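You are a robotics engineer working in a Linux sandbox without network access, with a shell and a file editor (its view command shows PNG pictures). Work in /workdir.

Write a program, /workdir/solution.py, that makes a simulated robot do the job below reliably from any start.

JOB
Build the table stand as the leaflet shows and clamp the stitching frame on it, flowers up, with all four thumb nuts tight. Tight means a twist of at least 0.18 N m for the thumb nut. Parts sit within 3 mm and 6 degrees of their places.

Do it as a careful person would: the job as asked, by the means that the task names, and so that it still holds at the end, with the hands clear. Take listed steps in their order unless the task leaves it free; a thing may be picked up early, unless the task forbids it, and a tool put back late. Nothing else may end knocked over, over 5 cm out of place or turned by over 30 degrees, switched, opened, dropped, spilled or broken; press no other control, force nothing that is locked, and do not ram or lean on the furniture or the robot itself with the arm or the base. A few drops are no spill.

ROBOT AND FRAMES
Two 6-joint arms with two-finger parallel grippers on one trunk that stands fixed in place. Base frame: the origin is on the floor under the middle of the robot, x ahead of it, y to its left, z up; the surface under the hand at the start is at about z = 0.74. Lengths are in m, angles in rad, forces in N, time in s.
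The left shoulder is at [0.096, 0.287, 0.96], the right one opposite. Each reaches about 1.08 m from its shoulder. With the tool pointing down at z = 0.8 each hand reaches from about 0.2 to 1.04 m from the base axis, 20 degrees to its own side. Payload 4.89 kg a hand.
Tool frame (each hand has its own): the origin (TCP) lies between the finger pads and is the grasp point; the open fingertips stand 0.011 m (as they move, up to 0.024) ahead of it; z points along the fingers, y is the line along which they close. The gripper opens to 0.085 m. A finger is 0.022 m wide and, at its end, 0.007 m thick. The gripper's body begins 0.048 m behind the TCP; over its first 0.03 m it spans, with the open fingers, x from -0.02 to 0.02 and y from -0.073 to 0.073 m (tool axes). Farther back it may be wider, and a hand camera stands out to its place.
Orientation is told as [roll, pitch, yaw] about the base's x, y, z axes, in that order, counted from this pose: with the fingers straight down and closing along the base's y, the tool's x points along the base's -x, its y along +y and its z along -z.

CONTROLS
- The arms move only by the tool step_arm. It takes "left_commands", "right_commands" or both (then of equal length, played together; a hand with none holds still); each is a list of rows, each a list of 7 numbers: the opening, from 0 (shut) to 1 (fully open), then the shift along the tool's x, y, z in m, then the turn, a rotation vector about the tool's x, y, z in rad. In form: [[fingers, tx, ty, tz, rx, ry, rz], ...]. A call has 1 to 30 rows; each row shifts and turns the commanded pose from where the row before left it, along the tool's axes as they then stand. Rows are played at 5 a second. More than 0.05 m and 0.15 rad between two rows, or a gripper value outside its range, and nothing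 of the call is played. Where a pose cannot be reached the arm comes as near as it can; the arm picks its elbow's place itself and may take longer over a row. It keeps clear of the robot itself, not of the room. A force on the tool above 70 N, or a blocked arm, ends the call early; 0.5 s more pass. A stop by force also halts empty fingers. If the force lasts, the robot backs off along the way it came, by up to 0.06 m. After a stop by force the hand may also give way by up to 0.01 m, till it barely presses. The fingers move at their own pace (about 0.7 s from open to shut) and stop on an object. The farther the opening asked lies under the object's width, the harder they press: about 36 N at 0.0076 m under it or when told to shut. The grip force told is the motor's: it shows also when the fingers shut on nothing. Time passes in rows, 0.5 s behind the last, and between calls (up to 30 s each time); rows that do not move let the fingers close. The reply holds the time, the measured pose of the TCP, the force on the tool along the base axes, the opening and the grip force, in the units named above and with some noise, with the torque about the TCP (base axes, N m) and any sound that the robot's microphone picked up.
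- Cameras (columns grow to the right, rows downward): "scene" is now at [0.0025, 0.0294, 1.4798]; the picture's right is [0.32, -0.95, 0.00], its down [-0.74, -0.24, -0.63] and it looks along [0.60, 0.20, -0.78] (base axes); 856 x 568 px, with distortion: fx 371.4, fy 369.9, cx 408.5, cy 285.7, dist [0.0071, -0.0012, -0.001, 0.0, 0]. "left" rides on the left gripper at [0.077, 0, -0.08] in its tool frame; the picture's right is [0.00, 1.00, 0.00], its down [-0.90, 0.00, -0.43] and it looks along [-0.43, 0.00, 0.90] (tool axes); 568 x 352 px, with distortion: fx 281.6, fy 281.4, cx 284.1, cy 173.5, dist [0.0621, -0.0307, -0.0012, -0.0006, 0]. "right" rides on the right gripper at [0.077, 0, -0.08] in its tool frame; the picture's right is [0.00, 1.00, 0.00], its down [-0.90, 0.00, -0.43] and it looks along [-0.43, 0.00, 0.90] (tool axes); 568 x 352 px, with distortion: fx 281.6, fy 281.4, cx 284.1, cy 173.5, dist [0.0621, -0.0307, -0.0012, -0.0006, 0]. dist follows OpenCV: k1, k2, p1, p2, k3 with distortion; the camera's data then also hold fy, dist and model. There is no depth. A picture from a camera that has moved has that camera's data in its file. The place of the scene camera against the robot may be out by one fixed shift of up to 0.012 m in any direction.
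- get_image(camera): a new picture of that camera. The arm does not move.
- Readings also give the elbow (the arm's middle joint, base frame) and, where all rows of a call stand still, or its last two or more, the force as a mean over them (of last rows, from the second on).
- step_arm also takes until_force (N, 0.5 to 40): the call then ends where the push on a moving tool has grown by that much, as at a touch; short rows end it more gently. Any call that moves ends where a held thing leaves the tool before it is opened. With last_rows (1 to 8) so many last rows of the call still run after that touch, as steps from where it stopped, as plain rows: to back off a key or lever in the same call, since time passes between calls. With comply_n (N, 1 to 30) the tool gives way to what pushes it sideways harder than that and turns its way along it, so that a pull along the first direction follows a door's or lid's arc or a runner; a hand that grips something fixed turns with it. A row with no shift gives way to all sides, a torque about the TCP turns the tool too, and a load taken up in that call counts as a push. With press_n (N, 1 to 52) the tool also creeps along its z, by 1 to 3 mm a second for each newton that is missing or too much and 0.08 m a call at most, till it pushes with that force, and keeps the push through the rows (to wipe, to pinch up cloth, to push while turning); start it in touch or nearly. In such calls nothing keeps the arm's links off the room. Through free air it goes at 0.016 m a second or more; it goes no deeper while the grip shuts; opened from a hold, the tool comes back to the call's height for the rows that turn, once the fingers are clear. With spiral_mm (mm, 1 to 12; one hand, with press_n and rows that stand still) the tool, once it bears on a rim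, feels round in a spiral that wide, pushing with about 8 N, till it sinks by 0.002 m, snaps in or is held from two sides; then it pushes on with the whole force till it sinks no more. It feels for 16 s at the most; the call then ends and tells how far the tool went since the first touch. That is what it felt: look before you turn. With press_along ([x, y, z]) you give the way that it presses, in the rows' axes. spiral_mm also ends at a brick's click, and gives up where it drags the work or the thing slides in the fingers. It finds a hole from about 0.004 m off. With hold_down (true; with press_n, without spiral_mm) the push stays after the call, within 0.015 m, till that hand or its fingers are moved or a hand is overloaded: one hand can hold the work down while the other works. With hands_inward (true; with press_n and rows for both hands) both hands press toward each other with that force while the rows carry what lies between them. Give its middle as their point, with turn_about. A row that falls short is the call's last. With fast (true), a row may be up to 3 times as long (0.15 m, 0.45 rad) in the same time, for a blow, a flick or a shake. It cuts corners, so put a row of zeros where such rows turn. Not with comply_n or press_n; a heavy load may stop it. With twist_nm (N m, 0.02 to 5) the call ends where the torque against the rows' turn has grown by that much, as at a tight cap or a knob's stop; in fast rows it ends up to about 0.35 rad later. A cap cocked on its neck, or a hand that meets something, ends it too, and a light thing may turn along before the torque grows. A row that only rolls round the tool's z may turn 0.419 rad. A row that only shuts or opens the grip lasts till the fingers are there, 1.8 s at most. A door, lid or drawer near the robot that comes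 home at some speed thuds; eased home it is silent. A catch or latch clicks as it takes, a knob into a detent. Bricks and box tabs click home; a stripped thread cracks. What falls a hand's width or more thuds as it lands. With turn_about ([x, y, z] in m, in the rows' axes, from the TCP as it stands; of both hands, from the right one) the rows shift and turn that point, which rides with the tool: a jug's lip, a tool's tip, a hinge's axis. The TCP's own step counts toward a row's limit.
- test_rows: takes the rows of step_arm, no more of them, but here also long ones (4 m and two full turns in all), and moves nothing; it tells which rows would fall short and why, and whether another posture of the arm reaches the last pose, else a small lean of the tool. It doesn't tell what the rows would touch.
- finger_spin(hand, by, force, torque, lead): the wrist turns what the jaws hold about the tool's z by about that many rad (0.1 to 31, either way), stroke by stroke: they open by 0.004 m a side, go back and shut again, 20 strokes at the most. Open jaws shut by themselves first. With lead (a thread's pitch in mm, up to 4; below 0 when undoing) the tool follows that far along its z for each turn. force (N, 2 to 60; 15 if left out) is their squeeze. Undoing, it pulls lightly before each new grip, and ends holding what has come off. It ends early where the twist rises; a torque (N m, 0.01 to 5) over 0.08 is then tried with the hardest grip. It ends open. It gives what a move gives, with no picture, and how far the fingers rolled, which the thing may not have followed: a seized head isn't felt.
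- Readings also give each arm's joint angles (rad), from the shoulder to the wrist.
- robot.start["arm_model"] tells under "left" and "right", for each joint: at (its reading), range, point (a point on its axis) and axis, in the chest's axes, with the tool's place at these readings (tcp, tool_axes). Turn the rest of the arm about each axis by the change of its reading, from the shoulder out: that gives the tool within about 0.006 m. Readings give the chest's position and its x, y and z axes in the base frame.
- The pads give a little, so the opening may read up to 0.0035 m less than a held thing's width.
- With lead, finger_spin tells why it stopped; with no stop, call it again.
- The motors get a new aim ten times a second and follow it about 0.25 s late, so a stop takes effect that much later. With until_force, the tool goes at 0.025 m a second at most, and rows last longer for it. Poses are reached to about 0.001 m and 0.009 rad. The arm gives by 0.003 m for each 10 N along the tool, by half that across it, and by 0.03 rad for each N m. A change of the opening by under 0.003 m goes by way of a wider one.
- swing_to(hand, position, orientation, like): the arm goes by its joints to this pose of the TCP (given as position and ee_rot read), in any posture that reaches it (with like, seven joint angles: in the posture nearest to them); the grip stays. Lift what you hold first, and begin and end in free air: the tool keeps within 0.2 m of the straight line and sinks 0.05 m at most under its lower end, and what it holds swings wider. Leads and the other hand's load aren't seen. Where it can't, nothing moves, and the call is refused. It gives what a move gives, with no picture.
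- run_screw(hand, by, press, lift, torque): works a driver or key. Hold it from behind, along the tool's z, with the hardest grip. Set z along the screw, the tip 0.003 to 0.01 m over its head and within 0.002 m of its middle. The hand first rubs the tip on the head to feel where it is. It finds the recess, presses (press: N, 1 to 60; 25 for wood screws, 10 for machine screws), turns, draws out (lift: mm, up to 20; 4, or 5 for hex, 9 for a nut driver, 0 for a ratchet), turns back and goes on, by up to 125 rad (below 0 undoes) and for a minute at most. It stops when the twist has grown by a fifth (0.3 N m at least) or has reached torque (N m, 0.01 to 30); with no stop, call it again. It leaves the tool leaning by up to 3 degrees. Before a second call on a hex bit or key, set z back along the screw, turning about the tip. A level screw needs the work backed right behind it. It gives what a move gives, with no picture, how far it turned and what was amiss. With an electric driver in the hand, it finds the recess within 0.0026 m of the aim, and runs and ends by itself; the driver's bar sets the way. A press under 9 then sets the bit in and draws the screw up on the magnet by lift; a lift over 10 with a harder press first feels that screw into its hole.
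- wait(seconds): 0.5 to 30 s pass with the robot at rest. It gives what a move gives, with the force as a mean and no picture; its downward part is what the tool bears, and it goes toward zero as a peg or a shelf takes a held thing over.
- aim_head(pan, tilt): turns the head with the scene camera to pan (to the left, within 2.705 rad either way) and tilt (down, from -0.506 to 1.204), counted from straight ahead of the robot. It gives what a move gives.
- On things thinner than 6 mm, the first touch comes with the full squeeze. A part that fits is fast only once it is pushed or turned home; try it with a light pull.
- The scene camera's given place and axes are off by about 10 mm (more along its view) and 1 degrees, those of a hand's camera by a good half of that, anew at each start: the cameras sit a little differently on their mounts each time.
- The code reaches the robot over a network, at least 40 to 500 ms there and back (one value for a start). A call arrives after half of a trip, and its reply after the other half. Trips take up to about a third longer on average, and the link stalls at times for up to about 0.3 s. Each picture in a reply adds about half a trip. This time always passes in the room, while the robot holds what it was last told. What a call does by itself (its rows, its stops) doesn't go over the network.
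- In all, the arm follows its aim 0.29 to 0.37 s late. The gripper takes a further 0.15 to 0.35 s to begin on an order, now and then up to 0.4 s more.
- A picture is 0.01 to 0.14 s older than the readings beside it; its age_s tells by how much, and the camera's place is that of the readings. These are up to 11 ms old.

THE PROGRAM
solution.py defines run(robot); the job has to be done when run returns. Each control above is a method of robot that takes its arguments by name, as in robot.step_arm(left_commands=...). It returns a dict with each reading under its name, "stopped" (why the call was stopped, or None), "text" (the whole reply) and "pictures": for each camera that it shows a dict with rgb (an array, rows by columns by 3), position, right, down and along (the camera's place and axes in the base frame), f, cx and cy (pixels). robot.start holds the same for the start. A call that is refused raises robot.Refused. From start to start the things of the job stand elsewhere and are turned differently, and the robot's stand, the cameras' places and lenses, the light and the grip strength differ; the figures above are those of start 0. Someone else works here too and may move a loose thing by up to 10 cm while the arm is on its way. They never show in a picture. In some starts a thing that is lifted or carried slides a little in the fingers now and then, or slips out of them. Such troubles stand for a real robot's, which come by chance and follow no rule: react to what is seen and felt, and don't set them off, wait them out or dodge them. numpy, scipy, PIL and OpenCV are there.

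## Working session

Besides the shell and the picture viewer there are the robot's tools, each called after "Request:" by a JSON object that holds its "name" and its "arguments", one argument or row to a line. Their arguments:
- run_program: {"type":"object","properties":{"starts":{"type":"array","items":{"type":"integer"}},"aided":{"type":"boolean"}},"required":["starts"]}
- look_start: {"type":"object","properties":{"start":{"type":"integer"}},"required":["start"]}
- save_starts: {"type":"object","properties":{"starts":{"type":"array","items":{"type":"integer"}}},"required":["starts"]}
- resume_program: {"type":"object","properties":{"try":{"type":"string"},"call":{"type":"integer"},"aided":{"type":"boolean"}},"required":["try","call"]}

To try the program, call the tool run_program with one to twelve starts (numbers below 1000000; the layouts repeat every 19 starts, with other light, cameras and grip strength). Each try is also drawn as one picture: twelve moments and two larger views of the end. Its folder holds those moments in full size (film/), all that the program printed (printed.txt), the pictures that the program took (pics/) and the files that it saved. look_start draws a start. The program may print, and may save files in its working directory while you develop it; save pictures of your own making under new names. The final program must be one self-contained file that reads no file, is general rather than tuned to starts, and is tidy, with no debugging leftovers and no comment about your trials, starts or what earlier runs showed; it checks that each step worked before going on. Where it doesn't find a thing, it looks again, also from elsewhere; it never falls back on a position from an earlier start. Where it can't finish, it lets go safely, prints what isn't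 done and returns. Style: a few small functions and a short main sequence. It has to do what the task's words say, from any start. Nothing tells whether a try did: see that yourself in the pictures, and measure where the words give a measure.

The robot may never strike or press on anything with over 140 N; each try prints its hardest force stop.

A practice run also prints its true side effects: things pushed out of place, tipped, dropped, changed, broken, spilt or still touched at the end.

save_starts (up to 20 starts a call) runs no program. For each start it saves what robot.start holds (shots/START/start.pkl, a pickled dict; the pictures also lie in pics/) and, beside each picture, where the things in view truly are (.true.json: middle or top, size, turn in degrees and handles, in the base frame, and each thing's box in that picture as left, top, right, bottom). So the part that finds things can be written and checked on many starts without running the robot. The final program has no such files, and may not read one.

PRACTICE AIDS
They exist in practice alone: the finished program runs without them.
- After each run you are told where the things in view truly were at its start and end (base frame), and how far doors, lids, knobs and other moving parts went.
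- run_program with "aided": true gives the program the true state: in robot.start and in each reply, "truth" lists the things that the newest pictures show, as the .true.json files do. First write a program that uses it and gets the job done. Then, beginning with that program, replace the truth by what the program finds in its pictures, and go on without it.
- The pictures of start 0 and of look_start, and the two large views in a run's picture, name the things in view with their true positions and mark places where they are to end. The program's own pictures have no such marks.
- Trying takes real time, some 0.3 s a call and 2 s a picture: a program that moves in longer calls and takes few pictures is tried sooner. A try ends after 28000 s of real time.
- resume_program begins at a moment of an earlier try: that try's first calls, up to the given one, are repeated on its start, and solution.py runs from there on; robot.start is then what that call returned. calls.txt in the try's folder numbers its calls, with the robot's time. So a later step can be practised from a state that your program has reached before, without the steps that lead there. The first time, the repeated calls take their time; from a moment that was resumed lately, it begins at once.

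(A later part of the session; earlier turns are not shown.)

```bash
cd /workdir && cat src/a_geometry.py src/a_log.py src/b_shapes.py
```

```text
import collections
import functools
import itertools

import cv2
import numpy as np
from scipy.spatial.transform import Rotation

inv, norm = np.linalg.inv, np.linalg.norm
UP = np.array([0.0, 0.0, 1.0])
TABLE = 0.74


# ---------------------------------------------------------------- poses

def pose(place=(0, 0, 0), turn=(0, 0, 0)):
    """4 x 4 matrix of a place (m) and a rotation vector (rad)."""
    T = np.eye(4)
    T[:3, :3], T[:3, 3] = Rotation.from_rotvec(turn).as_matrix(), place
    return T


def mm(x=0, y=0, z=0, yaw=0):
    """Pose from millimetres and degrees about z."""
    return pose(np.array([x, y, z]) / 1000, UP * np.radians(yaw))


def turn_of(T):
    return Rotation.from_matrix(T[:3, :3]).as_rotvec()


def carry(T, points):
    """Points carried by one pose or by a stack of poses."""
    return points @ np.swapaxes(T[..., :3, :3], -1, -2) + T[..., None, :3, 3]


def shifted(T, by):
    T = T.copy()
    T[..., :3, 3] += by
    return T


def unit(v):
    return v / (norm(v, axis=-1, keepdims=True) + 1e-12)


def wrap(angle):
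    return (angle + np.pi) % (2 * np.pi) - np.pi


def cross(a, b):
    return a[..., [1, 2, 0]] * b[..., [2, 0, 1]] - a[..., [2, 0, 1]] * b[..., [1, 2, 0]]


def level(heading):
    return np.cos(np.subtract.outer(heading, (0, np.pi / 2, 0))) * (1, 1, 0)


def lean_of(T):
    """How far the z axis is from plumb."""
    return np.arccos(np.minimum(abs(T[..., 2, 2]), 1))


DOWN = pose(turn=(0, np.pi, 0))
import os, pickle, time  # dev
np.set_printoptions(precision=2, suppress=True, linewidth=200)  # dev
LOG, CALLS, STOP_AT, RESUME = [], [0, 0], None, None  # dev
def log(*a, level=1):  # dev
    if LOG: print(*a, file=LOG[0], flush=True)  # dev
def pp(T, n=1): return np.r_[T[:3, 3] * 1000, np.degrees(Rotation.from_matrix(T[:3, :3]).as_euler('xyz'))].round(n).tolist()  # dev
def tail(r): return [l for l in r['text'].split('\n') if not l.startswith(('left_', 'right_', 'chest', 'head', 'time_s'))]  # dev
class Counting:  # dev
    def __init__(s, robot): s.r, s.start, s.Refused = robot, robot.start, robot.Refused  # dev
    def __getattr__(s, name):  # dev
        def call(**k):  # dev
            r = getattr(s.r, name)(**k); CALLS[0] += 1  # dev
            if 'heard' in r.get('text', ''): log('   HEARD', tail(r))  # dev
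            return r  # dev
        return call  # dev
def dev_start(robot):  # dev
    LOG.append(open('log.txt', 'w')); os.makedirs('st', exist_ok=True); CALLS.append(time.time())  # dev
    if RESUME: robot.start = {**pickle.load(open(os.path.dirname(RESUME) + '/start.pkl', 'rb')), 'now': robot.start}  # dev
    pickle.dump({k: v for k, v in robot.start.items() if k != 'now'}, open('st/start.pkl', 'wb'))  # dev
    return Counting(robot)  # dev
def dev_save(b, tag):  # dev
    log('==== call', CALLS[0], 'cpu', round(time.process_time()), 'real', round(time.time() - CALLS[2]))  # dev
    pickle.dump(TRACE, open('st/trace.pkl', 'wb'))  # dev
    pickle.dump(([(t.T, t.on and b.all.index(t.on), t in b.lost) for t in b.all], b.spots, [(a.aim, a.opening, a.parked, a.camera.fix, a.camera.tints) for a in b.arms], CALLS[0]), open('st/%04d.pkl' % CALLS[0], 'wb'))  # dev
def dev_restore(b, path=None):  # dev
    if not (path or RESUME): return False  # dev
    things, b.spots, arms, CALLS[0] = pickle.load(open(path or RESUME, 'rb')); b.lost = []  # dev
    for t, (T, on, lost) in zip(b.all, things): t.move_to(T); t.on = None if on is None else b.all[on]; b.lost += [t] * lost  # dev
    for a, s in zip(b.arms, arms):  # dev
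        a.aim, a.opening, a.parked, a.camera.fix, a.camera.tints = s  # dev
        if 'left_position' in a.robot.start.get('now', {}): a.note(a.robot.start['now'])  # dev
    return True  # dev
TRACE = []  # dev
def dev_trace(a, poses, options): TRACE.append((a.side, a.time, np.array(poses), options, a.tool, a.force, a.stopped))  # dev
FITS = []  # dev
def dev_fit(a, b, c, others): FITS.append((CALLS[1], a.kind, a.T, b.T, c.T, [(o.kind, o.T) for o in others])); LOG and pickle.dump(FITS, open('st/fits.pkl', 'wb'))  # dev
def dev_view(view, side):  # dev
    if LOG: CALLS[1] += 1; log('      pic', CALLS[1], 'call', CALLS[0]); pickle.dump(({**view.picture, 'side': side}, view.width), open('st/p%03d.pkl' % CALLS[1], 'wb'))  # dev


# ---------------------------------------------------------------- shapes

def rect(width, depth):
    return np.array([[-1, -1], [1, -1], [1, 1], [-1, 1]]) * (width / 2, depth / 2)


def disc(diameter, sides=20):
    a = np.arange(sides) * 2 * np.pi / sides
    return np.c_[np.cos(a), np.sin(a)] * diameter / 2


def solid(colour, outline, *rings, at=(0, 0)):
    """A convex outline (mm) drawn through heights, each given as z or as (z, scale)."""
    rings = [ring if isinstance(ring, tuple) else (ring, 1) for ring in rings]
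    return colour, np.array([np.c_[outline * s + at, np.full(len(outline), z)] for z, s in rings]) / 1000


def mark(outline, z, at=(0, 0)):
    """The rim of a hole in a top face."""
    return solid(None, outline, z, at=at)[1][0]


class Shape:
    """Convex solids and marks, with points along their edges and inside them."""

    def __init__(self, solids, marks=(), step=0.002):
        self.solids, self.marks = solids, marks
        self.colours = np.array([colour for colour, _ in solids])
        planes, edges, inner = [], [], []
        for k, (colour, V) in enumerate(solids):
            W = np.roll(V, -1, 1)
            side = unit(np.cross((W - V)[:-1], V[1:] - V[:-1]))
            cap = np.tile(unit(np.cross(V[0, 1] - V[0, 0], V[0, 2] - V[0, 1])), (1, V.shape[1], 1))
            faces = np.concatenate([-cap, side, cap])
            flat = np.concatenate([faces, -(faces * np.concatenate([V[:1], V])).sum(2, keepdims=True)], 2)
            planes.append(np.r_[flat[0, :1], flat[1:-1].reshape(-1, 4), flat[-1, :1]])
            for edge in ((V, W, faces[:-1], faces[1:]), (V[:-1], V[1:], np.roll(side, 1, 1), side)):
                edge = np.concatenate(edge, 2).reshape(-1, 12)
                edges += [np.c_[edge, np.full(len(edge), k)]] * (colour not in ('flower', 'hole', 'table'))
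            ring = V[len(V) // 2:][0, ::max(1, V.shape[1] // 4)]
            inner.append(np.concatenate([ring + (V.mean((0, 1)) - ring) * s for s in (0.3, 0.7)]))
        edges += [np.c_[V, np.roll(V, -1, 0), np.tile([*UP, *UP, -1], (len(V), 1))] for V in marks]
        self.planes, self.first = np.concatenate(planes), np.cumsum([0] + [len(p) for p in planes[:-1]])
        self.inner = np.concatenate(inner)
        self.corners = np.concatenate([V.reshape(-1, 3) for _, V in solids])
        self.middle = (self.corners.min(0) + self.corners.max(0)) / 2
        self.radius = norm(self.corners - self.middle, axis=1).max()
        self.sample(np.concatenate(edges), step)

    def sample(self, edges, step):
        lengths = norm(edges[:, 3:6] - edges[:, :3], axis=1)
        counts = np.maximum(1, np.round(lengths / np.where(edges[:, 12] < 0, min(step, 0.003), step))).astype(int)
        share = np.concatenate([(np.arange(n) + 0.5) / n for n in counts])[:, None]
        edges = np.repeat(edges, counts, 0)
        points = edges[:, :3] * (1 - share) + edges[:, 3:6] * share
        own = edges[:, 12:] == np.arange(len(self.solids))
        bare = (np.where(own, 1, self.gaps(points)).min(1) > 3e-4) | (edges[:, 12] < 0)
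        self.points, edges = points[bare], edges[bare]
        self.tangents, self.faces = unit(edges[:, 3:6] - edges[:, :3]), edges[:, 6:12].reshape(-1, 2, 3)
        self.sharp = (self.faces.prod(1).sum(1) < 0.6) | (edges[:, 12] < 0)
        self.skin = np.r_[self.corners, self.points[::max(1, round(0.006 / step))]]

    def gaps(self, points):
        """How far each point lies outside each solid, at least."""
        return np.maximum.reduceat(points @ self.planes[:, :3].T + self.planes[:, 3], self.first, 1)

    def entries(self, eye, points):
        """The share of the way from the eye to each point at which each solid is met, else inf."""
        slope = (points - eye) @ self.planes[:, :3].T
        share = -(self.planes[:, :3] @ eye + self.planes[:, 3] + 1e-4) / np.where(slope == 0, 1e-12, slope)
        enter = np.maximum.reduceat(np.where(slope < 0, share, 0), self.first, 1)
        leave = np.minimum.reduceat(np.where(slope < 0, 1, np.minimum(share, 1)), self.first, 1)
        return np.where(enter < leave, enter, np.inf)

    def edges_from(self, eye):
        """Indices of the edge points that show as lines from there."""
        facing = np.einsum('nk,nfk->nf', eye - self.points, self.faces) > 0
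        i = np.flatnonzero(np.where(self.sharp, facing.any(1), facing.sum(1) == 1))
        return i[self.entries(eye, self.points[i]).min(1) > 1]

    def colours_from(self, eye):
        """The colour that covers each inner point from there."""
        return self.colours[self.entries(eye, self.inner).argmin(1)]


def joined(members, step=0.006):
    """One shape from (shape, pose) pairs."""
    return Shape([(colour, carry(T, V)) for shape, T in members for colour, V in shape.solids],
                 [carry(T, V) for shape, T in members for V in shape.marks], step)


BOTH = (-1, 1)
POSTS = [(115 * x, 97 * y) for y in BOTH for x in BOTH]
ROUND = ('pincushion', 'thumb nut')
LEAFLET_STEP = solid('table', rect(419, 12), 0, 0.3, at=(0, -141))
SHAPES = {
    'board': Shape([solid('wood', rect(290, 290), 0, 22)],
                   [mark(rect(16.5, 16.5), 22, at) for at in POSTS] +
                   [mark(rect(10.4, 10.4), 22, (0, 122)), mark(rect(82, 44), 22, (-40, -112)),
                    mark(disc(10.8, 12), 22, (55, -112))], 0.008),
    'dish': Shape([solid('teal', rect(77, 39), 0, 2.5)] + [solid('teal', rect(77, 2.6), 1.5, 24, at=(0, 19.5 * y)) for y in BOTH] +
                  [solid('teal', rect(2.6, 39), 1.5, 24, at=(38.3 * x, 0)) for x in BOTH], (), 0.003),
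    'pincushion': Shape([solid('wood', disc(9.6, 10), 0, 15), solid('wood', disc(40.3), 15, 28),
                         solid('red', disc(39.6), 28, 32, (36.5, 0.91), (40.7, 0.72), (43.2, 0.45), (44.3, 0.15))], (), 0.003),
    'leg': Shape([solid('wood', rect(16, 16), 0, 15), solid('wood', rect(23.5, 23.5), 15, 105),
                  solid('any', disc(5.9, 12), 105, 147)], (), 0.003),
    'side bar': Shape([solid('wood', rect(38.8, 38), 0, 16, at=(0, 95 * y)) for y in BOTH] +
                      [solid('wood', rect(31, 152), 0, 12, at=(-3.9, 0)), solid('wood', rect(7.8, 151.6), 0, 19.8, at=(15.5, 0))],
                      [mark(disc(7.5, 12), 16, (-4.5, 97 * y)) for y in BOTH], 0.004),
    'frame': Shape([solid('wood', rect(260, 16), 0, 14, at=(0, 67 * y)) for y in BOTH] +
                   [solid('wood', rect(16, 118), 0, 14, at=(122 * x, 0)) for x in BOTH] +
                   [solid('white', rect(228, 118), 0, 3), solid('flower', rect(28, 28), 3, 3.3, at=(-76, -18))], (), 0.006),
    'toe clamp': Shape([solid('wood', rect(23.8, 32), 0, 20, at=(0, 7)), solid('wood', rect(23.8, 14), 10.5, 20, at=(0, -16)),
                        solid('hole', rect(4, 4), 20, 20.3, at=(0, 11))],
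                       [mark(disc(7.6, 12), 20, (0, 11))]),
    'thumb nut': Shape([solid('brass', disc(14, 12), 0, 6.3), solid('brass', disc(25.7), 6.3, 15.8), solid('hole', rect(3, 3), 15.8, 16.1)],
                       [mark(disc(6.4, 12), 15.8)]),
    'chart post': Shape([solid('wood', rect(10, 10), 0, 15), solid('wood', rect(15.6, 15.6), 15, 141),
                         solid('wood', rect(101.6, 14), 141, 157)], [mark(rect(92, 2.8), 157)], 0.004),
    'card': Shape([solid('white', rect(90, 1.6), 0, 65), solid('flower', rect(16, 0.4), 26, 38, at=(0, -1))], (), 0.003),
    'leg rack': Shape([solid('wood', rect(256, 55), 0, 20)], (), 0.006),
    'post rack': Shape([solid('wood', rect(250, 52), 0, 20)], (), 0.006),
    'holder': Shape([solid('wood', rect(56, 44), 0, 20)], [mark(disc(11.7, 12), 20)], 0.003),
    'leaflet': Shape([solid('white', rect(419, 186) - (0, 40), 0, (266, (1, 0.01))), LEAFLET_STEP], (), 0.008),
}
LEAFLET_FOOT = Shape([solid('white', rect(419, 24), 0, 1, at=(0, -121)), LEAFLET_STEP], (), 0.008)
RACKS = [[('leg rack', mm())] + [('leg', mm(x, 0, 5)) for x in (-99.75, -33.25, 33.25, 99.75)],
         [('post rack', mm()), ('chart post', mm(-67.5, 0, 5)), ('card', mm(67.5, 0, 8))]]


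def fingertip(width):
    """How far the fingertips stand ahead of the TCP, in metres."""
    return np.sqrt(0.0575 ** 2 - (width / 2 - 0.0055) ** 2) - 0.033


@functools.lru_cache(None)
def gripper(width_mm):
    """The fingers, the body and the camera, in the tool frame."""
    tip, half = 1000 * fingertip(width_mm / 1000), width_mm / 2
    slices = [(-160, 76, 30, 38), (-92, 76, 0, 42), (-88, 40, 0, 72), (-68, 40, 0, 72),
              (tip - 51, 30, half, half + 32), (tip - 38, 24, half, half + 18), (tip - 20, 22, half, half + 12),
              (tip, 22, half, half + 8)]
    solids = [solid('any', disc(80, 10), -160, -85), solid('any', rect(40, 70), -88, -48),
              solid('any', rect(36, 32), -108, -78, at=(84, 0)), solid('any', rect(40, 14), -130, -98, at=(55, 0))]
    for y in BOTH:
        rings = [np.c_[rect(wide, outer - inner) + (0, y * (outer + inner) / 2), np.full(4, z)] / 1000
                 for z, wide, inner, outer in slices[1:]]
        solids += [('any', np.array(pair)) for pair in zip(rings, rings[1:])]
    return Shape(solids, (), 0.012)


class Thing:
    """Something in the room and where it is believed to be."""

    def __init__(self, kind, T, shape=None, on=None):
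        self.kind, self.shape, self.on = kind, shape or SHAPES[kind], on
        self.move_to(T)

    def move_to(self, T):
        self.T, self.middle = T, T[:3, :3] @ self.shape.middle + T[:3, 3]
        self.skin = carry(T, self.shape.skin)
        self.low, self.high = self.skin.min(0), self.skin.max(0)

    def own(self, points):
        """Points in the thing's own frame."""
        return (points - self.T[:3, 3]) @ self.T[:3, :3]

    def gaps(self, points):
        return self.shape.gaps(self.own(points)).min(1)

    def hides(self, eye, points):
        rays = unit(points - eye)
        near = norm(np.cross(rays, self.middle - eye), axis=1) < self.shape.radius
        if near.any():
            near[near] = self.shape.entries(self.own(eye), self.own(points[near] - 0.002 * rays[near])).min(1) <= 1
        return near

    def overlaps(self, other):
        return self.is_near(other, 0) and (other.gaps(carry(self.T, self.shape.inner)) < 0.0015).mean() > 0.15

    def gap_to(self, other, enough=0.03):
        """About how far the two lie apart, up to `enough`; below zero where they overlap."""
        return other.gap_from(self.skin, self.gap_from(other.skin, enough)) if self.is_near(other, enough) else enough

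    def is_near(self, other, gap):
        return max(*(self.low - other.high), *(other.low - self.high)) < gap

    def gap_from(self, points, enough):
        points = points[((points > self.low - enough) & (points < self.high + enough)).all(1)]
        return min(self.gaps(points).min(), enough) if len(points) else enough
```

```bash
cd /workdir && cat src/c_vision.py src/d_arm.py
```

```text
# ---------------------------------------------------------------- seeing

COLOURS = ['clear', 'wood', 'brass', 'white', 'teal', 'red', 'table']
BIT = {colour: 1 << k for k, colour in enumerate(COLOURS)} | {'any': 1, 'hole': 1, 'flower': 32}
MOUNT = pose((0.077, 0, -0.08), (0, np.radians(-25.5), 0)) @ mm(yaw=90)


def tint_of(rgb):
    return np.log((rgb[..., ::2] + 4) / (rgb[..., 1:2] + 4))


def camera_pose(picture):
    axes = np.array([picture['right'], picture['down'], picture['along']]).T
    return pose(picture['position'], Rotation.from_matrix(axes).as_rotvec())


class Camera:
    """A hand camera: its lens, the correction found for its mount, and the table's tint in it."""

    def __init__(self, picture):
        self.fix, self.tints = np.eye(4), []
        self.K = np.array([[picture['f'], 0, picture['cx']], [0, picture['fy'], picture['cy']], [0, 0, 1]])
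        self.size = picture['rgb'].shape[1::-1]
        self.unbend = cv2.initUndistortRectifyMap(self.K, np.array(picture['dist'], float), None, self.K, self.size, cv2.CV_32FC2)[0]
        self.inside = ((self.unbend > 3) & (self.unbend < np.subtract(self.size, 4))).all(2)

    def clear_of_fingers(self, width):
        pixels = np.stack(np.meshgrid(*(np.arange(1.5, n, 4) for n in self.size), 1), -1)
        mount = MOUNT @ self.fix
        rays = carry(mount, pixels.reshape(-1, 3) @ inv(self.K).T)
        hidden = gripper(round(width * 1000)).entries(mount[:3, 3], rays)[:, 4:].min(1) < 1
        hidden = cv2.dilate(hidden.reshape(pixels.shape[:2]).astype(np.uint8), np.ones((3, 3)))
        return self.inside & (cv2.resize(hidden, self.size, interpolation=cv2.INTER_NEAREST) == 0)

    def learn_tint(self, view):
        """The table is the greenest of the large surfaces."""
        pixels = view.image[::4, ::4].reshape(-1, 3)
        tint = tint_of(pixels[pixels[:, 1] > 60])
        self.tints.append(np.median(tint[tint[:, 0] <= np.percentile(tint[:, 0], 15)], 0))


class View:
    """One picture of a hand camera."""

    def __init__(self, picture, camera, width):
        self.camera, self.width, self.told = camera, width, camera_pose(picture)
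        self.tool = self.told @ inv(MOUNT)
        self.picture = picture  # dev
        image = cv2.remap(picture['rgb'].astype(np.float32), camera.unbend, None, cv2.INTER_CUBIC, borderMode=cv2.BORDER_REPLICATE)
        self.image = np.maximum(cv2.GaussianBlur(image, (0, 0), 0.6), 0)

    @property
    def T(self):
        return self.told @ self.camera.fix

    def labels(self):
        """One bit a pixel for each of COLOURS."""
        red, blue = np.moveaxis(tint_of(self.image) - np.median(self.camera.tints, 0).astype(np.float32), -1, 0)
        glare = self.image[..., :2].max(2) > 240
        kinds = [True, (red > 0.13) & (red < 0.85) & (blue < 0.1) | glare, (blue < -0.3) & (red < 0.6) & (red > -0.05) | glare,
                 (red > -0.03) & (red < 0.3) & (blue > 0.02) | glare, red < -0.15, red > 0.65, (abs(red) < 0.1) & (abs(blue) < 0.16)]
        return sum(np.uint8(1 << k) * kind for k, kind in enumerate(kinds)) * self.camera.clear_of_fingers(self.width)

    def project(self, points):
        T = self.T
        local = (points - T[:3, 3]) @ (T[:3, :3] @ self.camera.K.T)
        return (local[:, :2] / np.maximum(local[:, 2:], 1e-3)).astype(np.float32)

    def labels_at(self, points, others=()):
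        """The labels where these points show; 0 where they are hidden or outside the picture."""
        if not len(points):
            return np.zeros(0, np.uint8)
        labels = cv2.remap(self.labels, self.project(points)[None], None, cv2.INTER_NEAREST)[0]
        eye = self.T[:3, 3]
        for other in others:
            labels[other.hides(eye, points)] = 0
        return labels

    def in_the_way(self, thing, others):
        """Those of the other things that may hide some of this one."""
        others = [other for other in others if other is not thing]
        rays = np.array([t.middle - self.T[:3, 3] for t in [thing, *others]])
        size = np.arcsin(np.minimum(np.array([t.shape.radius for t in [thing, *others]]) / norm(rays, axis=1), 1))
        apart = np.arccos(np.clip(unit(rays) @ unit(rays[0]), -1, 1))
        return list(itertools.compress(others, (apart < size + size[0])[1:]))

    def shown(self, thing, others):
        """Indices of the thing's edge points that should show in this picture."""
        i = thing.shape.edges_from(thing.own(self.T[:3, 3]))
        return i[self.labels_at(carry(thing.T, thing.shape.points[i]), self.in_the_way(thing, others)) > 0]

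    def match(self, thing, i, reach):
        """For these edge points: place, pixels per metre across the edge, offset and strength of the nearest edge."""
        points, along = carry(thing.T, thing.shape.points[i]), thing.shape.tangents[i] @ thing.T[:3, :3].T
        across = unit(np.cross(points - self.T[:3, 3], along))
        pixels = self.project(points)
        step, run = self.project(points + across * 1e-3) - pixels, unit(self.project(points + along * 1e-3) - pixels)
        normal = run[:, ::-1] * np.float32([1, -1])
        offsets = np.arange(-reach - 1, reach + 1.1, 0.5, dtype=np.float32)
        line = pixels[:, None] + offsets[:, None] * normal[:, None]
        a, b, c = (cv2.remap(self.image, line + k * run[:, None], None, cv2.INTER_LINEAR, borderMode=cv2.BORDER_REPLICATE)
                   for k in (-1, 0, 1))
        profile = (a + b + c) / 3
        slope = norm(profile[:, 2:] - profile[:, :-2], axis=2)
        before, here, after, offsets = slope[:, :-2], slope[:, 1:-1], slope[:, 2:], offsets[2:-2]
        peak = (here >= after) & (here > before) & (here > norm(a - c, axis=2)[:, 2:-2])
        k = np.arange(len(i)), np.argmax(peak * np.sqrt(here) * np.exp(-(offsets / reach) ** 2), 1)
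        offset = offsets[k[1]] + 0.25 * (before[k] - after[k]) / np.minimum(before[k] - 2 * here[k] + after[k], -1e-6)
        scale = 1e3 * (step * normal).sum(1, keepdims=True)
        return points, across * scale, np.where(peak[k], offset, 0), peak[k] * np.clip((here[k] - 2) / 10, 0, 1)

    def colours_agree(self, thing, others):
        """For each inner point of the thing that shows, whether it has its colour; holes have to be dark."""
        points, wanted = carry(thing.T, thing.shape.inner), thing.shape.colours_from(thing.own(self.T[:3, 3]))
        labels = self.labels_at(points, [o for o in self.in_the_way(thing, others) if o.gaps(points).min() > 0])
        agree, holes = labels & [BIT[colour] for colour in wanted] > 0, wanted == 'hole'
        if holes.any() and not holes.all():
            light = cv2.remap(self.image, self.project(points)[None], None, cv2.INTER_LINEAR)[0].sum(1)
            agree[holes] = light[holes] < 0.85 * np.median(light[~holes])
        return agree[labels > 0]


FLAT = (0.02, 0.02, 0, 0, 0, 0.3)
FREE = (0.02, 0.02, 0.004, 0.1, 0.1, 0.3)


def fit(thing, views, spread=FLAT, others=(), reaches=(6, 4, 3, 2, 2), frame=None, camera=None):
    """Move the thing till its edges lie on those in the pictures; `spread` says how freely along and about
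    the axes of `frame`. With a camera, its correction is found too."""
    frame = pose(thing.middle) if frame is None else frame
    spread = np.r_[spread, np.repeat([0.01, 0.02], 3) * (camera is not None)]
    start, fix, x = inv(frame) @ thing.T, camera and camera.fix, np.zeros(12)
    for n, reach in enumerate(reaches):
        if n % 3 == 0:
            shown = [(view, i) for view in views if len(i := view.shown(thing, others))]
        if not shown:
            break
        rows = []
        for view, i in shown:
            points, across, offset, strength = view.match(thing, i, reach)
            levers = [np.c_[across @ T[:3, :3], np.cross(points - T[:3, 3], across) @ T[:3, :3]] for T in (frame, view.T)]
            rows.append(np.c_[levers[0], -levers[1], offset, strength])
        rows = np.concatenate(rows)
        J, offset, step = rows[:, :12] * spread, rows[:, 12], np.zeros(12)
        for width in (1.0, 0.6, 0.4, 0.3, 0.25):
            weight = rows[:, 13] / (1 + ((offset - J @ step) / (reach * width)) ** 2)
            step = np.linalg.solve(J.T @ (weight[:, None] * J) + np.eye(12), J.T @ (weight * offset) - x)
        x += step
        thing.move_to(frame @ pose(*np.split((x * spread)[:6], 2)) @ start)
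        if camera:
            camera.fix = fix @ pose(*np.split((x * spread)[6:], 2))
    return thing


def likeness(thing, views, others=()):
    """From 0 to 1, how well the pictures show the thing there: its edges, weighed by its colours."""
    edges, colours = [], []
    for view in views:
        i = view.shown(thing, others)
        if len(i):
            _, _, offset, strength = view.match(thing, i, 2)
            edges += list(np.minimum(2 * strength, 1) * np.exp(-(offset / 1.5) ** 2))
            colours += list(view.colours_agree(thing, others))
    return float(sum(edges) / (len(edges) + 6) * (0.2 + 0.8 * (sum(colours) + 0.5) / (len(colours) + 1)))


def best_views(thing, views, others, count=5):
    """The nearest of the pictures that show much of the thing."""
    points = carry(thing.T, thing.shape.skin[::max(1, len(thing.shape.skin) // 30)]) + 0.002 * UP
    worth = [(view.labels_at(points, view.in_the_way(thing, others)) > 0).mean() / norm(view.T[:3, 3] - thing.middle)
             for view in views]
    return [views[k] for k in np.argsort(worth)[::-1][:count] if worth[k] > 0.25 * max(worth)]


class Mosaic:
    """Pictures laid over each other on level planes, to look for a shape at every place and turn."""
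    CELL, WAYS = 0.002, 8

    def __init__(self, views, low, high):
        self.views, self.low, self.planes = views, np.array(low), {}
        self.size = np.ceil((high - self.low) / self.CELL).astype(int)

    def flatten(self, view, z):
        """The window of cells that a picture shows on a plane, and there its edge directions and labels."""
        T, K = view.T, view.camera.K
        rays = np.c_[rect(*view.camera.size) + K[:2, 2], np.ones(4)] @ (T[:3, :3] @ inv(K)).T
        ends = np.clip(rays[:, :2] / np.maximum(-rays[:, 2:], 1e-3), -1.1, 1.1) * (T[2, 3] - z) + T[:2, 3]
        low, high = np.clip((np.array([ends.min(0), ends.max(0)]) - self.low) / self.CELL, 0, self.size).astype(int)
        if (high - low).min() < 3:
            return np.s_[:0, :0], 0, 0
        cells = np.c_[[0, self.CELL, 0], [self.CELL, 0, 0], [*self.low + low * self.CELL, z] - T[:3, 3]]
        rgb, labels = (cv2.warpPerspective(image, K @ T[:3, :3].T @ cells, (high - low)[::-1], flags=how | cv2.WARP_INVERSE_MAP)
                       for image, how in ((view.image, cv2.INTER_LINEAR), (view.labels, cv2.INTER_NEAREST)))
        gx, gy = (cv2.Sobel(rgb, -1, *d, scale=1 / 8) for d in ((0, 1), (1, 0)))
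        xx, yy, xy = (product @ np.ones(3, np.float32) for product in (gx * gx, gy * gy, gx * gy))
        return np.s_[low[0]:high[0], low[1]:high[1]], np.array([xx - yy, 2 * xy]) / (xx + yy + 60) * (labels > 0), labels

    def plane(self, z):
        """Maps (0 to 255) of edges in each direction and of each colour at this height."""
        if z not in self.planes:
            turns, votes = np.zeros((2, *self.size), np.float32), np.zeros((len(COLOURS), *self.size), np.uint8)
            for view in self.views:
                window, edges, labels = self.flatten(view, z)
                turns[:, *window] += edges
                for k in range(len(COLOURS)):
                    votes[k][window] += (labels >> k) & 1
            share = 255 / (votes[0] + np.float32(0.3))
            ways, blunt = np.arange(self.WAYS, dtype=np.float32) * 2 * np.pi / self.WAYS, 0.3 * np.hypot(*turns)
            edges = [np.maximum(0, turns[0] * np.cos(a) + turns[1] * np.sin(a) - blunt) / 0.7 for a in ways]
            self.planes[z] = {name: (share * m).astype(np.uint8) for name, m in [*enumerate(edges), *zip(COLOURS, votes)]}
        return self.planes[z]

    def bare_spots(self, z):
        """The middles of the widest bare places of the table."""
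        room = cv2.distanceTransform((self.plane(z)['table'] > 80).astype(np.uint8), cv2.DIST_L2, 5) * self.CELL
        peaks = np.argwhere((room == cv2.dilate(room, np.ones((31, 31)))) & (room > 0.03))
        return [self.low + peak * self.CELL for peak in sorted(peaks, key=lambda peak: -room[*peak])]

    def guesses(self, shape, rest, others=(), turns=2 * np.pi, slack=0):
        """Poses of the shape, resting as given and clear of the other things, the likeliest first."""
        above = Thing('', rest, shape).own(rest[:3, 3] + (1e-4, 2e-4, 50))
        i = shape.edges_from(above)
        i, colours = i[np.unique(np.linspace(0, len(i) - 1, 90).astype(int))], shape.colours_from(above)
        inner = np.isin(colours, COLOURS)
        points, along = carry(rest, np.r_[shape.points[i], shape.inner[inner]]), shape.tangents[i] @ rest[:3, :3].T
        heights, reach = np.round(points[:, 2] / 0.006) * 0.006, norm(points[:, :2], axis=1).max()
        stride = 1 + (reach > 0.06)
        cell, best = stride * self.CELL, np.zeros(self.size // stride, np.float32)
        pad, turn = int(reach / cell) + 2, np.zeros_like(best)

        @functools.lru_cache(None)
        def layer(z, name):
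            grown = cv2.dilate(self.plane(z)[name], np.ones((2 * (stride + slack) - 1,) * 2))
            return np.pad(grown[::stride, ::stride], pad).astype(np.uint16)

        def mean(cells, heights, names):
            total = np.zeros(best.shape, np.uint16)
            for (x, y), z, name in zip(cells, heights, names):
                total += layer(z, name)[x:x + best.shape[0], y:y + best.shape[1]]
            return total * np.float32(1 / 255 / max(len(names), 1))

        for yaw in np.arange(0, turns, 1.5 * cell / reach):
            cells = np.round(carry(pose(turn=UP * yaw), points)[:, :2] / cell).astype(int) + pad
            ways = np.round((np.arctan2(along[:, 1], along[:, 0]) + yaw + np.pi / 2) * self.WAYS / np.pi).astype(int) % self.WAYS
            score = mean(cells, heights, ways)
            for colour in set(colours[inner]):
                k = len(i) + np.flatnonzero(colours[inner] == colour)
                score *= 0.1 + np.minimum(1.6 * mean(cells[k], heights[k], [colour] * len(k)), 1)
            turn[score > best] = yaw
            best = np.maximum(best, score)
        peaks = np.argwhere((best == cv2.dilate(best, np.ones((7, 7)))) & (best > 0.03))
        peaks = peaks[np.argsort(-best[*peaks.T])[:300]]
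        things = (Thing('', pose((*self.low + peak * cell, 0), UP * turn[*peak]) @ rest, shape) for peak in peaks)
        return (thing.T for thing in things if not any(thing.overlaps(other) for other in others))

    def search(self, model, outline, rests, others, count, least):
        """Up to `count` things like the model that the pictures show, the likeliest first."""
        spins = [model.kind in ROUND and lean_of(rest) < 0.1 for rest in rests]
        guesses = [self.guesses(outline, rest, others, 1e-3 if spin else 2 * np.pi) for rest, spin in zip(rests, spins)]
        found, kept = [], []
        for rank in range(2 * count + 10):
            for T, spin in zip((next(guess, None) for guess in guesses), spins):
                if T is not None:
                    middle, views = pose(Thing('', T, outline).middle), best_views(Thing('', T, model.shape), self.views, others)
                    for half_turn in (0, np.pi)[:2 - spin]:
                        thing = Thing(model.kind, middle @ pose(turn=UP * half_turn) @ inv(middle) @ T, model.shape)
                        fit(thing, views, FLAT, others, (4, 3, 2) if outline is model.shape else (12, 8, 6, 4, 3, 2))
                        found.append((likeness(thing, views, others), thing))
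            kept = []
            for score, thing in sorted(found, key=lambda pair: -pair[0]):
                if score > least and not any(thing.overlaps(other) for _, other in kept):
                    kept.append((score, thing))
            if rank > count and len(kept) >= count and kept[count - 1][0] > least + 0.12:
                break
        log('  search', model.kind, rank, [(round(s, 2), pp(t.T, 0)) for s, t in kept[:count + 1]])
        return [thing for _, thing in kept[:count]]


# ---------------------------------------------------------------- arms

class Setback(Exception):
    """A step did not work."""


class Arm:
    """One arm: its readings, the pose last asked of it, and what it holds."""

    def __init__(self, robot, side):
        self.robot, self.side, self.sign = robot, side, 1 if side == 'left' else -1
        self.foot = np.add(robot.start['chest position'], robot.start['arm_model'][side]['point'][0])
        self.bias = robot.start[f'{side}_position'] - (camera_pose(robot.start['pictures'][side]) @ inv(MOUNT))[:3, 3]
        self.note(robot.start)
        self.aim, self.opening, self.parked = self.tool, 0.085, False
        self.load, self.gripped = None, 0
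        self.camera = Camera(robot.start['pictures'][side])
        self.park = pose((0.36, self.sign * 0.66, 1.08)) @ DOWN

    def note(self, reply):
        place, turn, self.force, self.torque, self.width = (
            np.array(reply[f'{self.side}_{key}']) for key in ('position', 'ee_rot', 'force', 'ft_torque', 'gripper_width'))
        self.tool, self.stopped = pose(place - self.bias, Rotation.from_euler('xyz', turn).as_rotvec()) @ DOWN, reply['stopped']
        self.time = reply['time_s']  # dev
        return reply

    def posture(self, T):
        """For tool poses: the reach to spare, the wrist's roll, the arm's heading, and its joints from the hand to the elbow."""
        x, z = T[..., :3, 0], T[..., :3, 2]
        wrist = T[..., :3, 3] - 0.242 * z - self.foot
        heading = np.arctan2(wrist[..., 1], wrist[..., 0]) + self.sign * np.arcsin(0.134 / np.maximum(norm(wrist[..., :2], axis=-1), 0.14))
        left = level(heading + np.pi / 2)
        out = unit(cross(z, left))
        knee = wrist - 0.1 * out
        end = knee + self.sign * 0.134 * left
        far = norm(end, axis=-1)
        bend = np.arccos(np.clip((0.425 ** 2 + far ** 2 - 0.392 ** 2) / (2 * 0.425 * far), -1, 1))[..., None]
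        elbow = 0.425 * unit(np.cos(bend) * end + np.sin(bend) * cross(end, left))
        spare = np.min([0.817 - far, far - 0.2, 0.3 - 0.3 * abs((z * left).sum(-1))], 0)
        roll = np.arctan2(-(x * cross(out, z)).sum(-1), -(x * out).sum(-1))
        return spare, roll, heading, np.stack([wrist + 0.07 * z, wrist - 0.02 * z, knee - 0.02 * out, end, elbow], -2) + self.foot

    def spare(self, T):
        spare, roll = self.posture(T)[:2]
        return np.minimum(spare, 0.5 * (3.0 - abs(roll)))

    def between(self, start, end, step=0.048, turn=0.13):
        """Poses from start to end on a straight line, with the wrist never rolling through its limit."""
        ends = []
        for T in (start, end):
            axis = np.cross(-UP, T[:3, 2])
            lean = unit(axis) * np.arctan2(norm(axis), -T[2, 2])
            about = sum(self.posture(T)[1:3])
            ends.append(np.r_[T[:3, 3], lean[:2], about + wrap(turn_of(pose(turn=-lean) @ T @ DOWN)[2] - about)])
        way = ends[1] - ends[0]
        count = int(max(norm(way[:3]) / step, (norm(way[3:5]) + abs(way[5])) / turn)) + 1
        return [pose(c[:3], (*c[3:5], 0)) @ pose(turn=UP * c[5]) @ DOWN for c in np.linspace(*ends, count + 1)[1:]]

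    def play(self, poses, **options):
        """Send the tool through these poses; False if the move was stopped."""
        for k in range(0, len(poses), 30):
            rows = []
            for T in poses[k:k + 30]:
                step, self.aim = inv(self.aim) @ T, T
                rows.append(np.round([self.opening / 0.085, *step[:3, 3], *turn_of(step)], 7).tolist())
            self.note(self.robot.step_arm(**{f'{self.side}_commands': rows}, **options))
            dev_trace(self, poses[k:k + 30], options)  # dev
            if self.stopped:
                log('   stopped', self.stopped[:100], self.force, pp(self.tool), self.width)
                self.take_up()
                return False
        return True

    def take_up(self):
        """After a stop or a move that the robot steered, the aim is where the tool is, less what the arm gives."""
        self.aim = shifted(self.tool, -0.00015 * (self.force + self.tool[:3, 2] * (self.tool[:3, 2] @ self.force)))

    def move(self, *targets, step=0.048, **options):
        """Move through free air and come to rest."""
        poses = [self.aim]
        for target in targets:
            poses += self.between(poses[-1], target, step)
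        if not self.play(poses[1:] + poses[-1:] * 2, **options):
            raise Setback(f'the {self.side} arm was stopped: {self.stopped}')
        miss = inv(self.aim) @ self.tool
        share = 1 if norm(miss[:3, 3]) > 0.0025 or norm(turn_of(miss)) > 0.02 else 0.3
        log('      miss', (self.tool - self.aim)[:3, 3] * 1000, np.degrees(turn_of(miss)), level=2)
        self.aim = self.aim @ pose(miss[:3, 3] * share, turn_of(miss) * share)

    def grip(self, opening):
        self.opening = opening
        self.play([self.aim])

    def look(self):
        view = View(self.robot.get_image(camera=self.side)['pictures'][self.side], self.camera, float(self.width))
        log('      mount', pp(inv(self.tool) @ view.tool, 2), level=2)
        dev_view(view, self.side)  # dev
        return view

    def looking(self, eye, target, heading=0.0):
        """The tool pose from which the camera looks at the target."""
        along = unit(np.subtract(target, eye))
        right = unit(np.cross(level(heading), along))
        T = pose(eye)
        T[:3, :3] = np.c_[right, np.cross(along, right), along]
        return T @ inv(MOUNT)

    def room(self, poses, openings, things, enough, least):
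        """How far hand and arm keep from the table and the things at these tool poses; no closer look below `least`."""
        joints = self.posture(poses)[3]
        links = np.linspace(joints[:, :-1], joints[:, 1:], 7).reshape(-1, 3)
        gap = min(enough, links[:, 2].min() - TABLE - 0.055, *(thing.gap_from(links, 0.05 + enough) - 0.05 for thing in things))
        for T, opening in zip(poses, openings):
            if gap < least:
                break
            hand = Thing('hand', T, gripper(round(opening * 1000)))
            gap = min(gap, hand.low[2] - TABLE + 0.001, *(hand.gap_to(thing, gap) for thing in things))
        return gap

    def carried(self, T):
        """What the hand holds, as it would stand at this tool pose."""
        return Thing(self.load.kind, T @ self.load.T)

    def is_free(self, poses, things):
        """Whether arm, hand and load pass these poses well above the table and clear of the things."""
        loads = [self.carried(T) for T in poses if self.load]
        return (min([poses[:, 2, 3].min() - 0.025] + [load.low[2] for load in loads]) > TABLE + 0.045
                and self.room(poses, itertools.repeat(max(self.width, self.opening)), things, 0.013, 0.012) > 0.012
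                and all(load.gap_to(thing, 0.013) > 0.012 for load in loads for thing in things))

    def travel(self, target, things):
        """Go up, across and down to the target, no higher than the things on the way ask for."""
        lowest = min(self.aim[2, 3], target[2, 3])
        for height in np.arange(lowest, 1.25, 0.02):
            up, over = (shifted(T, UP * max(0, height - T[2, 3])) for T in (self.aim, target))
            way = np.array([up] + self.between(up, over, 0.02, 0.15))
            if self.is_free(way, things):
                log('   travel', self.side, round(height, 3), 'spare', self.posture(way)[0].min().round(3), level=2)
                return self.move(*[T for T in (up, over) if height > lowest], target)
        raise Setback(f'no free way for the {self.side} arm')
```

```bash
cd /workdir && cat src/e_plan.py src/f_bench.py
```

```text
# ---------------------------------------------------------------- choosing grips

# A grip: its point (mm), the axis it closes along, the width there, how far the fingertips reach past the point,
# and how far the hand is set towards the camera's side so that the part's end shows.
Grip = collections.namedtuple('Grip', 'point axis width bite offset', defaults=[0])
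# A part: how deep it goes in (mm), how many turns of it are alike, what it goes on, its grips,
# and the ways it can lie (roll and pitch in degrees), upright first.
Part = collections.namedtuple('Part', 'depth turns base grips rests')
PARTS = {
    'dish': Part(6, 2, 'board', [Grip((0, 0, 18), 1, 41.9, 7)] + [Grip((38.3 * s, 0, 19), 0, 3, 7) for s in BOTH] +
                 [Grip((0, 19.5 * s, 19), 1, 3, 7) for s in BOTH], [(0, 0), (90, 0), (180, 0)]),
    'pincushion': Part(13, 24, 'board', [Grip((0, 0, 24), 0, 40, 5.5)], [(0, 0), (45.4, 0), (90, 0), (180, 0)]),
    'leg': Part(15, 4, 'board', [Grip((0, 0, 93), k, 24, 10) for k in (0, 1)], [(0, 0), (90, 0)]),
    'side bar': Part(43, 1, 'leg', [Grip((0, 0, 8), 0, 39, 5, 15)], [(0, 0), (180, 0)]),
    'frame': Part(8, 1, 'side bar', [Grip((0, 67 * y, 9), 1, 16, 4, 40) for y in BOTH], [(0, 0)]),
    'toe clamp': Part(27, 1, 'leg', [Grip((0, 9, 11), 0, 24, 6)], [(0, 0), (0, 90), (0, -90), (180, 0)]),
    'thumb nut': Part(7, 24, 'leg', [Grip((0, 0, 11), 0, 25.5, 6)], [(0, 0), (90, 0), (180, 0)]),
    'chart post': Part(15, 2, 'board', [Grip((0, 0, 149), 1, 14, 7)], [(0, 0), (90, 0)]),
    'card': Part(12, 1, 'chart post', [Grip((0, 0, 54), 1, 1.5, 10)], [(0, 0), (90, 0), (-90, 0)]),
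}
TILTS = np.radians([0, 12, -12, 25, -25, 35, -35, 45, -45, 55, -55, 64, -64])
Move = collections.namedtuple('Move', 'cost arm hold width opening goal')


def resting(kind, rest, z):
    """The pose of a part that lies so on a surface at this height, its middle over the origin."""
    T = pose(turn=Rotation.from_euler('xy', rest, degrees=True).as_rotvec())
    corners = carry(T, SHAPES[kind].corners)
    return shifted(T, (*-(T[:3, :3] @ SHAPES[kind].middle)[:2], z - corners[:, 2].min()))


def holds(part, tilt):
    """Tool poses, in the part's frame, that grip it with the fingers closing level; each with the width gripped."""
    down = -part.T[2, :3]
    for grip in PARTS[part.kind].grips:
        axes = [np.eye(3)[grip.axis]]
        if part.kind in ROUND:
            first = np.arctan2(down[0], -down[1])
            axes = [level(first + a) for a in np.arange(12 if abs(down[2]) > 0.95 else 1) * np.pi / 12]
        for y in (sign * axis for axis in axes for sign in BOTH if abs(axis @ down) < 0.2):
            z = unit(down - y * (down @ y))
            nearest = np.eye(3)[np.argmax(abs(z))] * np.sign(z[np.argmax(abs(z))])
            z = nearest if nearest @ z > 0.97 else z
            T = pose((grip.point + np.cross(y, z) * grip.offset) / 1000)
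            T[:3, :3] = np.c_[np.cross(y, z), y, z]
            for bite in {grip.bite, grip.bite - 7 * abs(np.sin(tilt))}:
                yield T @ pose(turn=(0, tilt, 0)) @ pose(UP * (bite / 1000 - fingertip(grip.width / 1000))), grip.width / 1000


def backed(T, by):
    return T @ pose(-UP * by)


def strain(arm, T, part, width, opening, things):
    """What speaks against gripping or letting go of the part with the tool here; inf if it can't be done."""
    poses = np.array([T, T] + [backed(T, by) for by in (0.03, 0.06, 0.1)] + [shifted(T, UP * by) for by in (0.03, 0.06, 0.1, 0.14)])
    spare = arm.spare(np.r_[poses, [shifted(T, UP * (0.925 - part.low[2]))]]).min()
    if spare < 0.012 or Thing('hand', T, gripper(round(opening * 1000))).gap_to(part, 0.001) < 0.0005:
        return np.inf
    gap = arm.room(poses, [width] + [opening] * 4 + [width] * 4, things, 0.01, 0.0015)
    return np.inf if gap < 0.0015 else 0.6 * (1 - gap / 0.01) ** 2 + 10 * max(0, 0.05 - spare) + 0.8 * lean_of(T)


def plan_move(arms, part, goals, things):
    """The easiest way to take the part from where it is to one of these poses, or None."""
    things, best, bound, known = [thing for thing in things if thing is not part], None, np.inf, {}
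    steepest = 0.03 if part.kind == 'thumb nut' and goals[0, 2, 3] > TABLE + 0.1 else 1.15
    near_part, near_goal = ([t for t in things if t.is_near(at, 0.3)] for at in (part, Thing(part.kind, goals[0])))
    for tilt, arm in itertools.product(TILTS, arms):
        for hold, width in sorted(holds(part, tilt), key=lambda hold: (part.T @ hold[0])[:3, 0] @ (arm.foot - part.middle) > 0):
            ends, cost = goals @ hold, 0.1 * (arm.sign < 0) + 0.6 * (width < 0.005)
            least = 0.8 * lean_of(ends)
            if cost + 0.8 * lean_of(part.T @ hold) + least.min() >= bound:
                continue
            fit_for = np.flatnonzero((-ends[:, 2, 2] > np.cos(steepest)) & (arm.spare(ends) > 0.012))
            if not len(fit_for):
                continue
            narrow = strain(arm, part.T @ hold, part, width, width + 0.009, near_part) + 0.15
            if cost + narrow - 0.15 + least.min() >= bound:
                continue
            pick, opening = min((narrow, width + 0.009), (strain(arm, part.T @ hold, part, width, width + 0.018, near_part), width + 0.018))
            for k in fit_for[np.argsort(abs(arm.posture(ends[fit_for])[1]))]:
                key = arm.side, *np.round(ends[k], 3).ravel()
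                if cost + pick + least[k] < bound and key not in known:
                    known[key] = strain(arm, ends[k], Thing(part.kind, goals[k]), width, width + 0.008, near_goal)
                if cost + pick + known.get(key, np.inf) < bound:
                    best = Move(cost + pick + known[key], arm, hold, width, opening, goals[k])
                    bound = best.cost - 0.04
    return best


def alike(kind, goal):
    """The poses in which the part looks the same as at the goal."""
    return np.array([goal @ mm(yaw=360 * k / PARTS[kind].turns) for k in range(PARTS[kind].turns)])


# Where the parts go, in the leaflet's order, from the middle of the board's underside; y points away from the dish.
STEPS = [
    ('dish', [mm(-40, -112, 16)]),
    ('pincushion', [mm(55, -112, 9)]),
    ('leg', [mm(x, y, 7) for x, y in POSTS]),
    ('side bar', [mm(119.5 * x, 0, 112, 90 - 90 * x) for x in BOTH]),
    ('frame', [mm(0, 0, 124)]),
    ('toe clamp', [mm(x, np.sign(y) * 86, 128, 90 - 90 * np.sign(y)) for x, y in POSTS]),
    ('thumb nut', [mm(x, y, 148) for x, y in POSTS]),
    ('chart post', [mm(0, 122, 7)]),
    ('card', [mm(0, 122, 152)]),
]


# ---------------------------------------------------------------- knowing where things are

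LOOSE = {'frame': 1, 'side bar': 2, 'dish': 1, 'pincushion': 1, 'holder': 1, 'toe clamp': 4, 'thumb nut': 4}
AREA = (0.25, -0.5), (1.1, 0.85)


class Bench:
    """The two arms and what is known of the things on the table."""

    def __init__(self, robot):
        self.arms = [Arm(robot, side) for side in ('left', 'right')]
        self.board = Thing('board', np.eye(4))
        self.all = [self.board, Thing('leaflet', np.eye(4))]
        for rack, *contents in RACKS:
            self.all += [rack := Thing(*rack)] + [Thing(kind, T, on=rack) for kind, T in contents]
        self.all += [Thing(kind, np.eye(4)) for kind, count in LOOSE.items() for _ in range(count)]
        self.lost, self.spots = [thing for thing in self.all if not thing.on], []
        self.arm, self.held = self.arms[0], None

    def known(self, *without):
        """The things whose places are known, but for these and what rides on them."""
        gone = [*self.lost, *without]
        return [thing for thing in self.all if thing not in gone and thing.on not in gone and thing is not self.held]

    def whole(self, base):
        """A thing and what rides on it, as one."""
        riders = [(thing.shape, inv(base.T) @ thing.T) for thing in self.all if thing.on is base]
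        return Thing(base.kind, base.T, joined([(base.shape, np.eye(4))] + riders) if riders else base.shape)

    def shift(self, base, T):
        change = T @ inv(base.T)
        for thing in self.all:
            if base in (thing, thing.on):
                thing.move_to(change @ thing.T)

    def lose(self, thing):
        thing.on = None
        self.lost += [thing] * (thing not in self.lost)

    def found(self, thing, T):
        self.shift(thing, T)
        self.lost.remove(thing)

    def use(self, arm=None):
        """Take the other arm out of the way."""
        for other in self.arms:
            if other is not arm and not other.parked:
                other.travel(other.park, self.known())
            other.parked = other is not arm
        self.arm = arm
        return arm

    def survey(self, arm):
        """Pictures of this arm's half of the table from high up."""
        views, rows = [], [(0.45, 0), (0.58, 0.06), (0.68, 0.15)]
        self.use(arm).opening = 0 if arm.load else 0.085
        for y, order in zip((0.15 + 0.43 * arm.sign, 0.13 + 0.15 * arm.sign), (1, -1)):
            for x, ahead in rows[::order]:
                arm.travel(arm.looking((x, y, 1.15), (x + ahead, y, TABLE)), self.known())
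                views.append(arm.look())
        return views

    def circle(self, arm, point):
        """Pictures of a place from four sides."""
        views, toward = [], unit((arm.foot - point) * (1, 1, 0))
        self.use(arm).opening = 0 if arm.load else 0.085
        for turn, back in ((-1.9, 0.12), (-0.6, 0.2), (0.6, 0.06), (1.9, 0.12)):
            heading = np.arctan2(-toward[1], -toward[0]) + turn
            for k, height in itertools.product(np.arange(0, 0.4, 0.02), (1.06, 1.12)):
                eye = point * (1, 1, 0) + k * toward - back * level(heading) + UP * height
                T = arm.looking(eye, point + 0.3 * k * toward - 0.02 * level(heading), heading)
                if arm.spare(T) > 0.02 and arm.is_free(T[None], self.known()):
                    arm.travel(T, self.known())
                    views.append(arm.look())
                    break
        return views

    def find_board(self, camera, views):
        """The bare board, as a camera shows it that is still to be corrected."""
        found = []
        for T in itertools.islice(Mosaic(views, *AREA).guesses(self.board.shape, pose(UP * TABLE), (), np.pi / 2, 3), 4):
            board = fit(Thing('board', T), views, reaches=(12, 8, 6, 4, 3), camera=camera)
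            found.append((likeness(board, views), board.T))
            camera.fix = np.eye(4)
        log('  board', [(round(s, 2), pp(T)) for s, T in found])
        return max(found, key=lambda pair: pair[0], default=(0, None))

    def calibrate(self, arm):
        """Survey the table, and correct the hand camera by the board's edges, seen from all sides."""
        views, spread = self.survey(arm), (0.02, 0.02, 0.003, 0, 0, 0.1)
        for view in views:
            arm.camera.learn_tint(view)
        score, T = self.find_board(arm.camera, views) if self.board in self.lost else (1, self.board.T)
        if score < 0.45:
            raise Setback('the board is not found')
        near = self.circle(arm, T[:3, 3] + 0.011 * UP)
        board = fit(Thing('board', T), near, spread, reaches=(16, 12, 8, 6, 4), camera=arm.camera)
        board = max((Thing('board', board.T @ mm(yaw=90 * k)) for k in range(4)), key=lambda thing: likeness(thing, near))
        fit(board, views + near, spread, reaches=(4, 3, 2, 2, 2), camera=arm.camera)
        log('  calibrated', arm.side, pp(board.T), round(likeness(board, near), 2), pp(arm.camera.fix))
        if likeness(board, near) < 0.75:
            arm.camera.fix = np.eye(4)
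            self.lose(self.board)
            raise Setback('the board is not where it was seen')
        if self.board in self.lost:
            self.found(self.board, board.T)
        for view in views + near:
            del view.labels
        return views + near

    def rests(self, kind, thorough):
        """The ways in which a thing may lie on the table, in the holder, on the board or on the frame's cloth."""
        ways = PARTS[kind].rests if kind in PARTS and (thorough or kind == 'pincushion') else [(0, 0)]
        heights = [0] + [0.022] * (thorough and kind in PARTS)
        heights += [0.127] * (thorough and any(thing.kind == 'frame' and thing.on for thing in self.all))
        places = [*itertools.product(ways, heights)] + [((0, 0), 0.007)] * (kind == 'pincushion')
        return [resting(kind, way, self.board.T[2, 3] + height) for way, height in places]

    def seek(self, views, thorough):
        """Look for the lost things in these pictures."""
        mosaic = Mosaic(views, *AREA)
        for kind in dict.fromkeys(thing.kind for thing in self.lost):
            lost = [thing for thing in self.lost if thing.kind == kind]
            outline, least = (LEAFLET_FOOT, 0.25) if kind == 'leaflet' else (SHAPES[kind], 0.45 + 0.05 * thorough)
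            found = mosaic.search(self.whole(lost[0]), outline, self.rests(kind, thorough), self.known(), len(lost), least)
            for thing, seen in zip(lost, found):
                self.found(thing, seen.T)
        return mosaic

    def get_to_know(self):
        """Correct both cameras, then find every thing and the bare places of the table."""
        views = []
        for arm in self.arms:
            views += keep_trying(3, self.calibrate, arm)
        self.spots = self.seek(views, False).bare_spots(self.board.T[2, 3])
        if self.lost:
            self.seek(views, True)

    def review(self, views):
        """Drop from the known things those that these pictures should show but don't, and look for them anew."""
        for base in sorted(self.known(), key=lambda thing: bool(thing.on)):
            if base.on is self.board or base not in self.known():
                continue
            whole, others = self.whole(base), self.known(base)
            near = best_views(whole, views, others, 3)
            if near and len(near[0].shown(whole, others)) > 0.25 * len(whole.shape.edges_from(whole.own(near[0].T[:3, 3]))) + 12:
                score = likeness(fit(whole, near, FLAT, others), near, others)
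                log('  review', base.kind, round(score, 2), pp(inv(base.T) @ whole.T))
                if score > (0.2 if base.kind == 'leaflet' else 0.3 if base.on else 0.45):
                    self.shift(base, whole.T)
                else:
                    self.lose(base)
        if self.lost:
            self.seek(views, True)

    def look_again(self, kind):
        """Look round the hand's place, and over the whole table if the stand or a part of this kind is still missing."""
        views = self.circle(self.arm, self.arm.tool[:3, 3] * (1, 1, 0) + UP * TABLE)
        self.review(views)
        if any(thing.kind in (kind, 'board') and thing is not self.held for thing in self.all if thing not in self.known()):
            first = self.arm
            self.review(views + [view for arm in sorted(self.arms, key=lambda arm: arm is first) for view in self.survey(arm)])


def keep_trying(times, action, *arguments):
    for left in range(times)[::-1]:
        try:
            return action(*arguments)
        except Setback as setback:
            log('SETBACK', setback)
            if not left:
                raise
```

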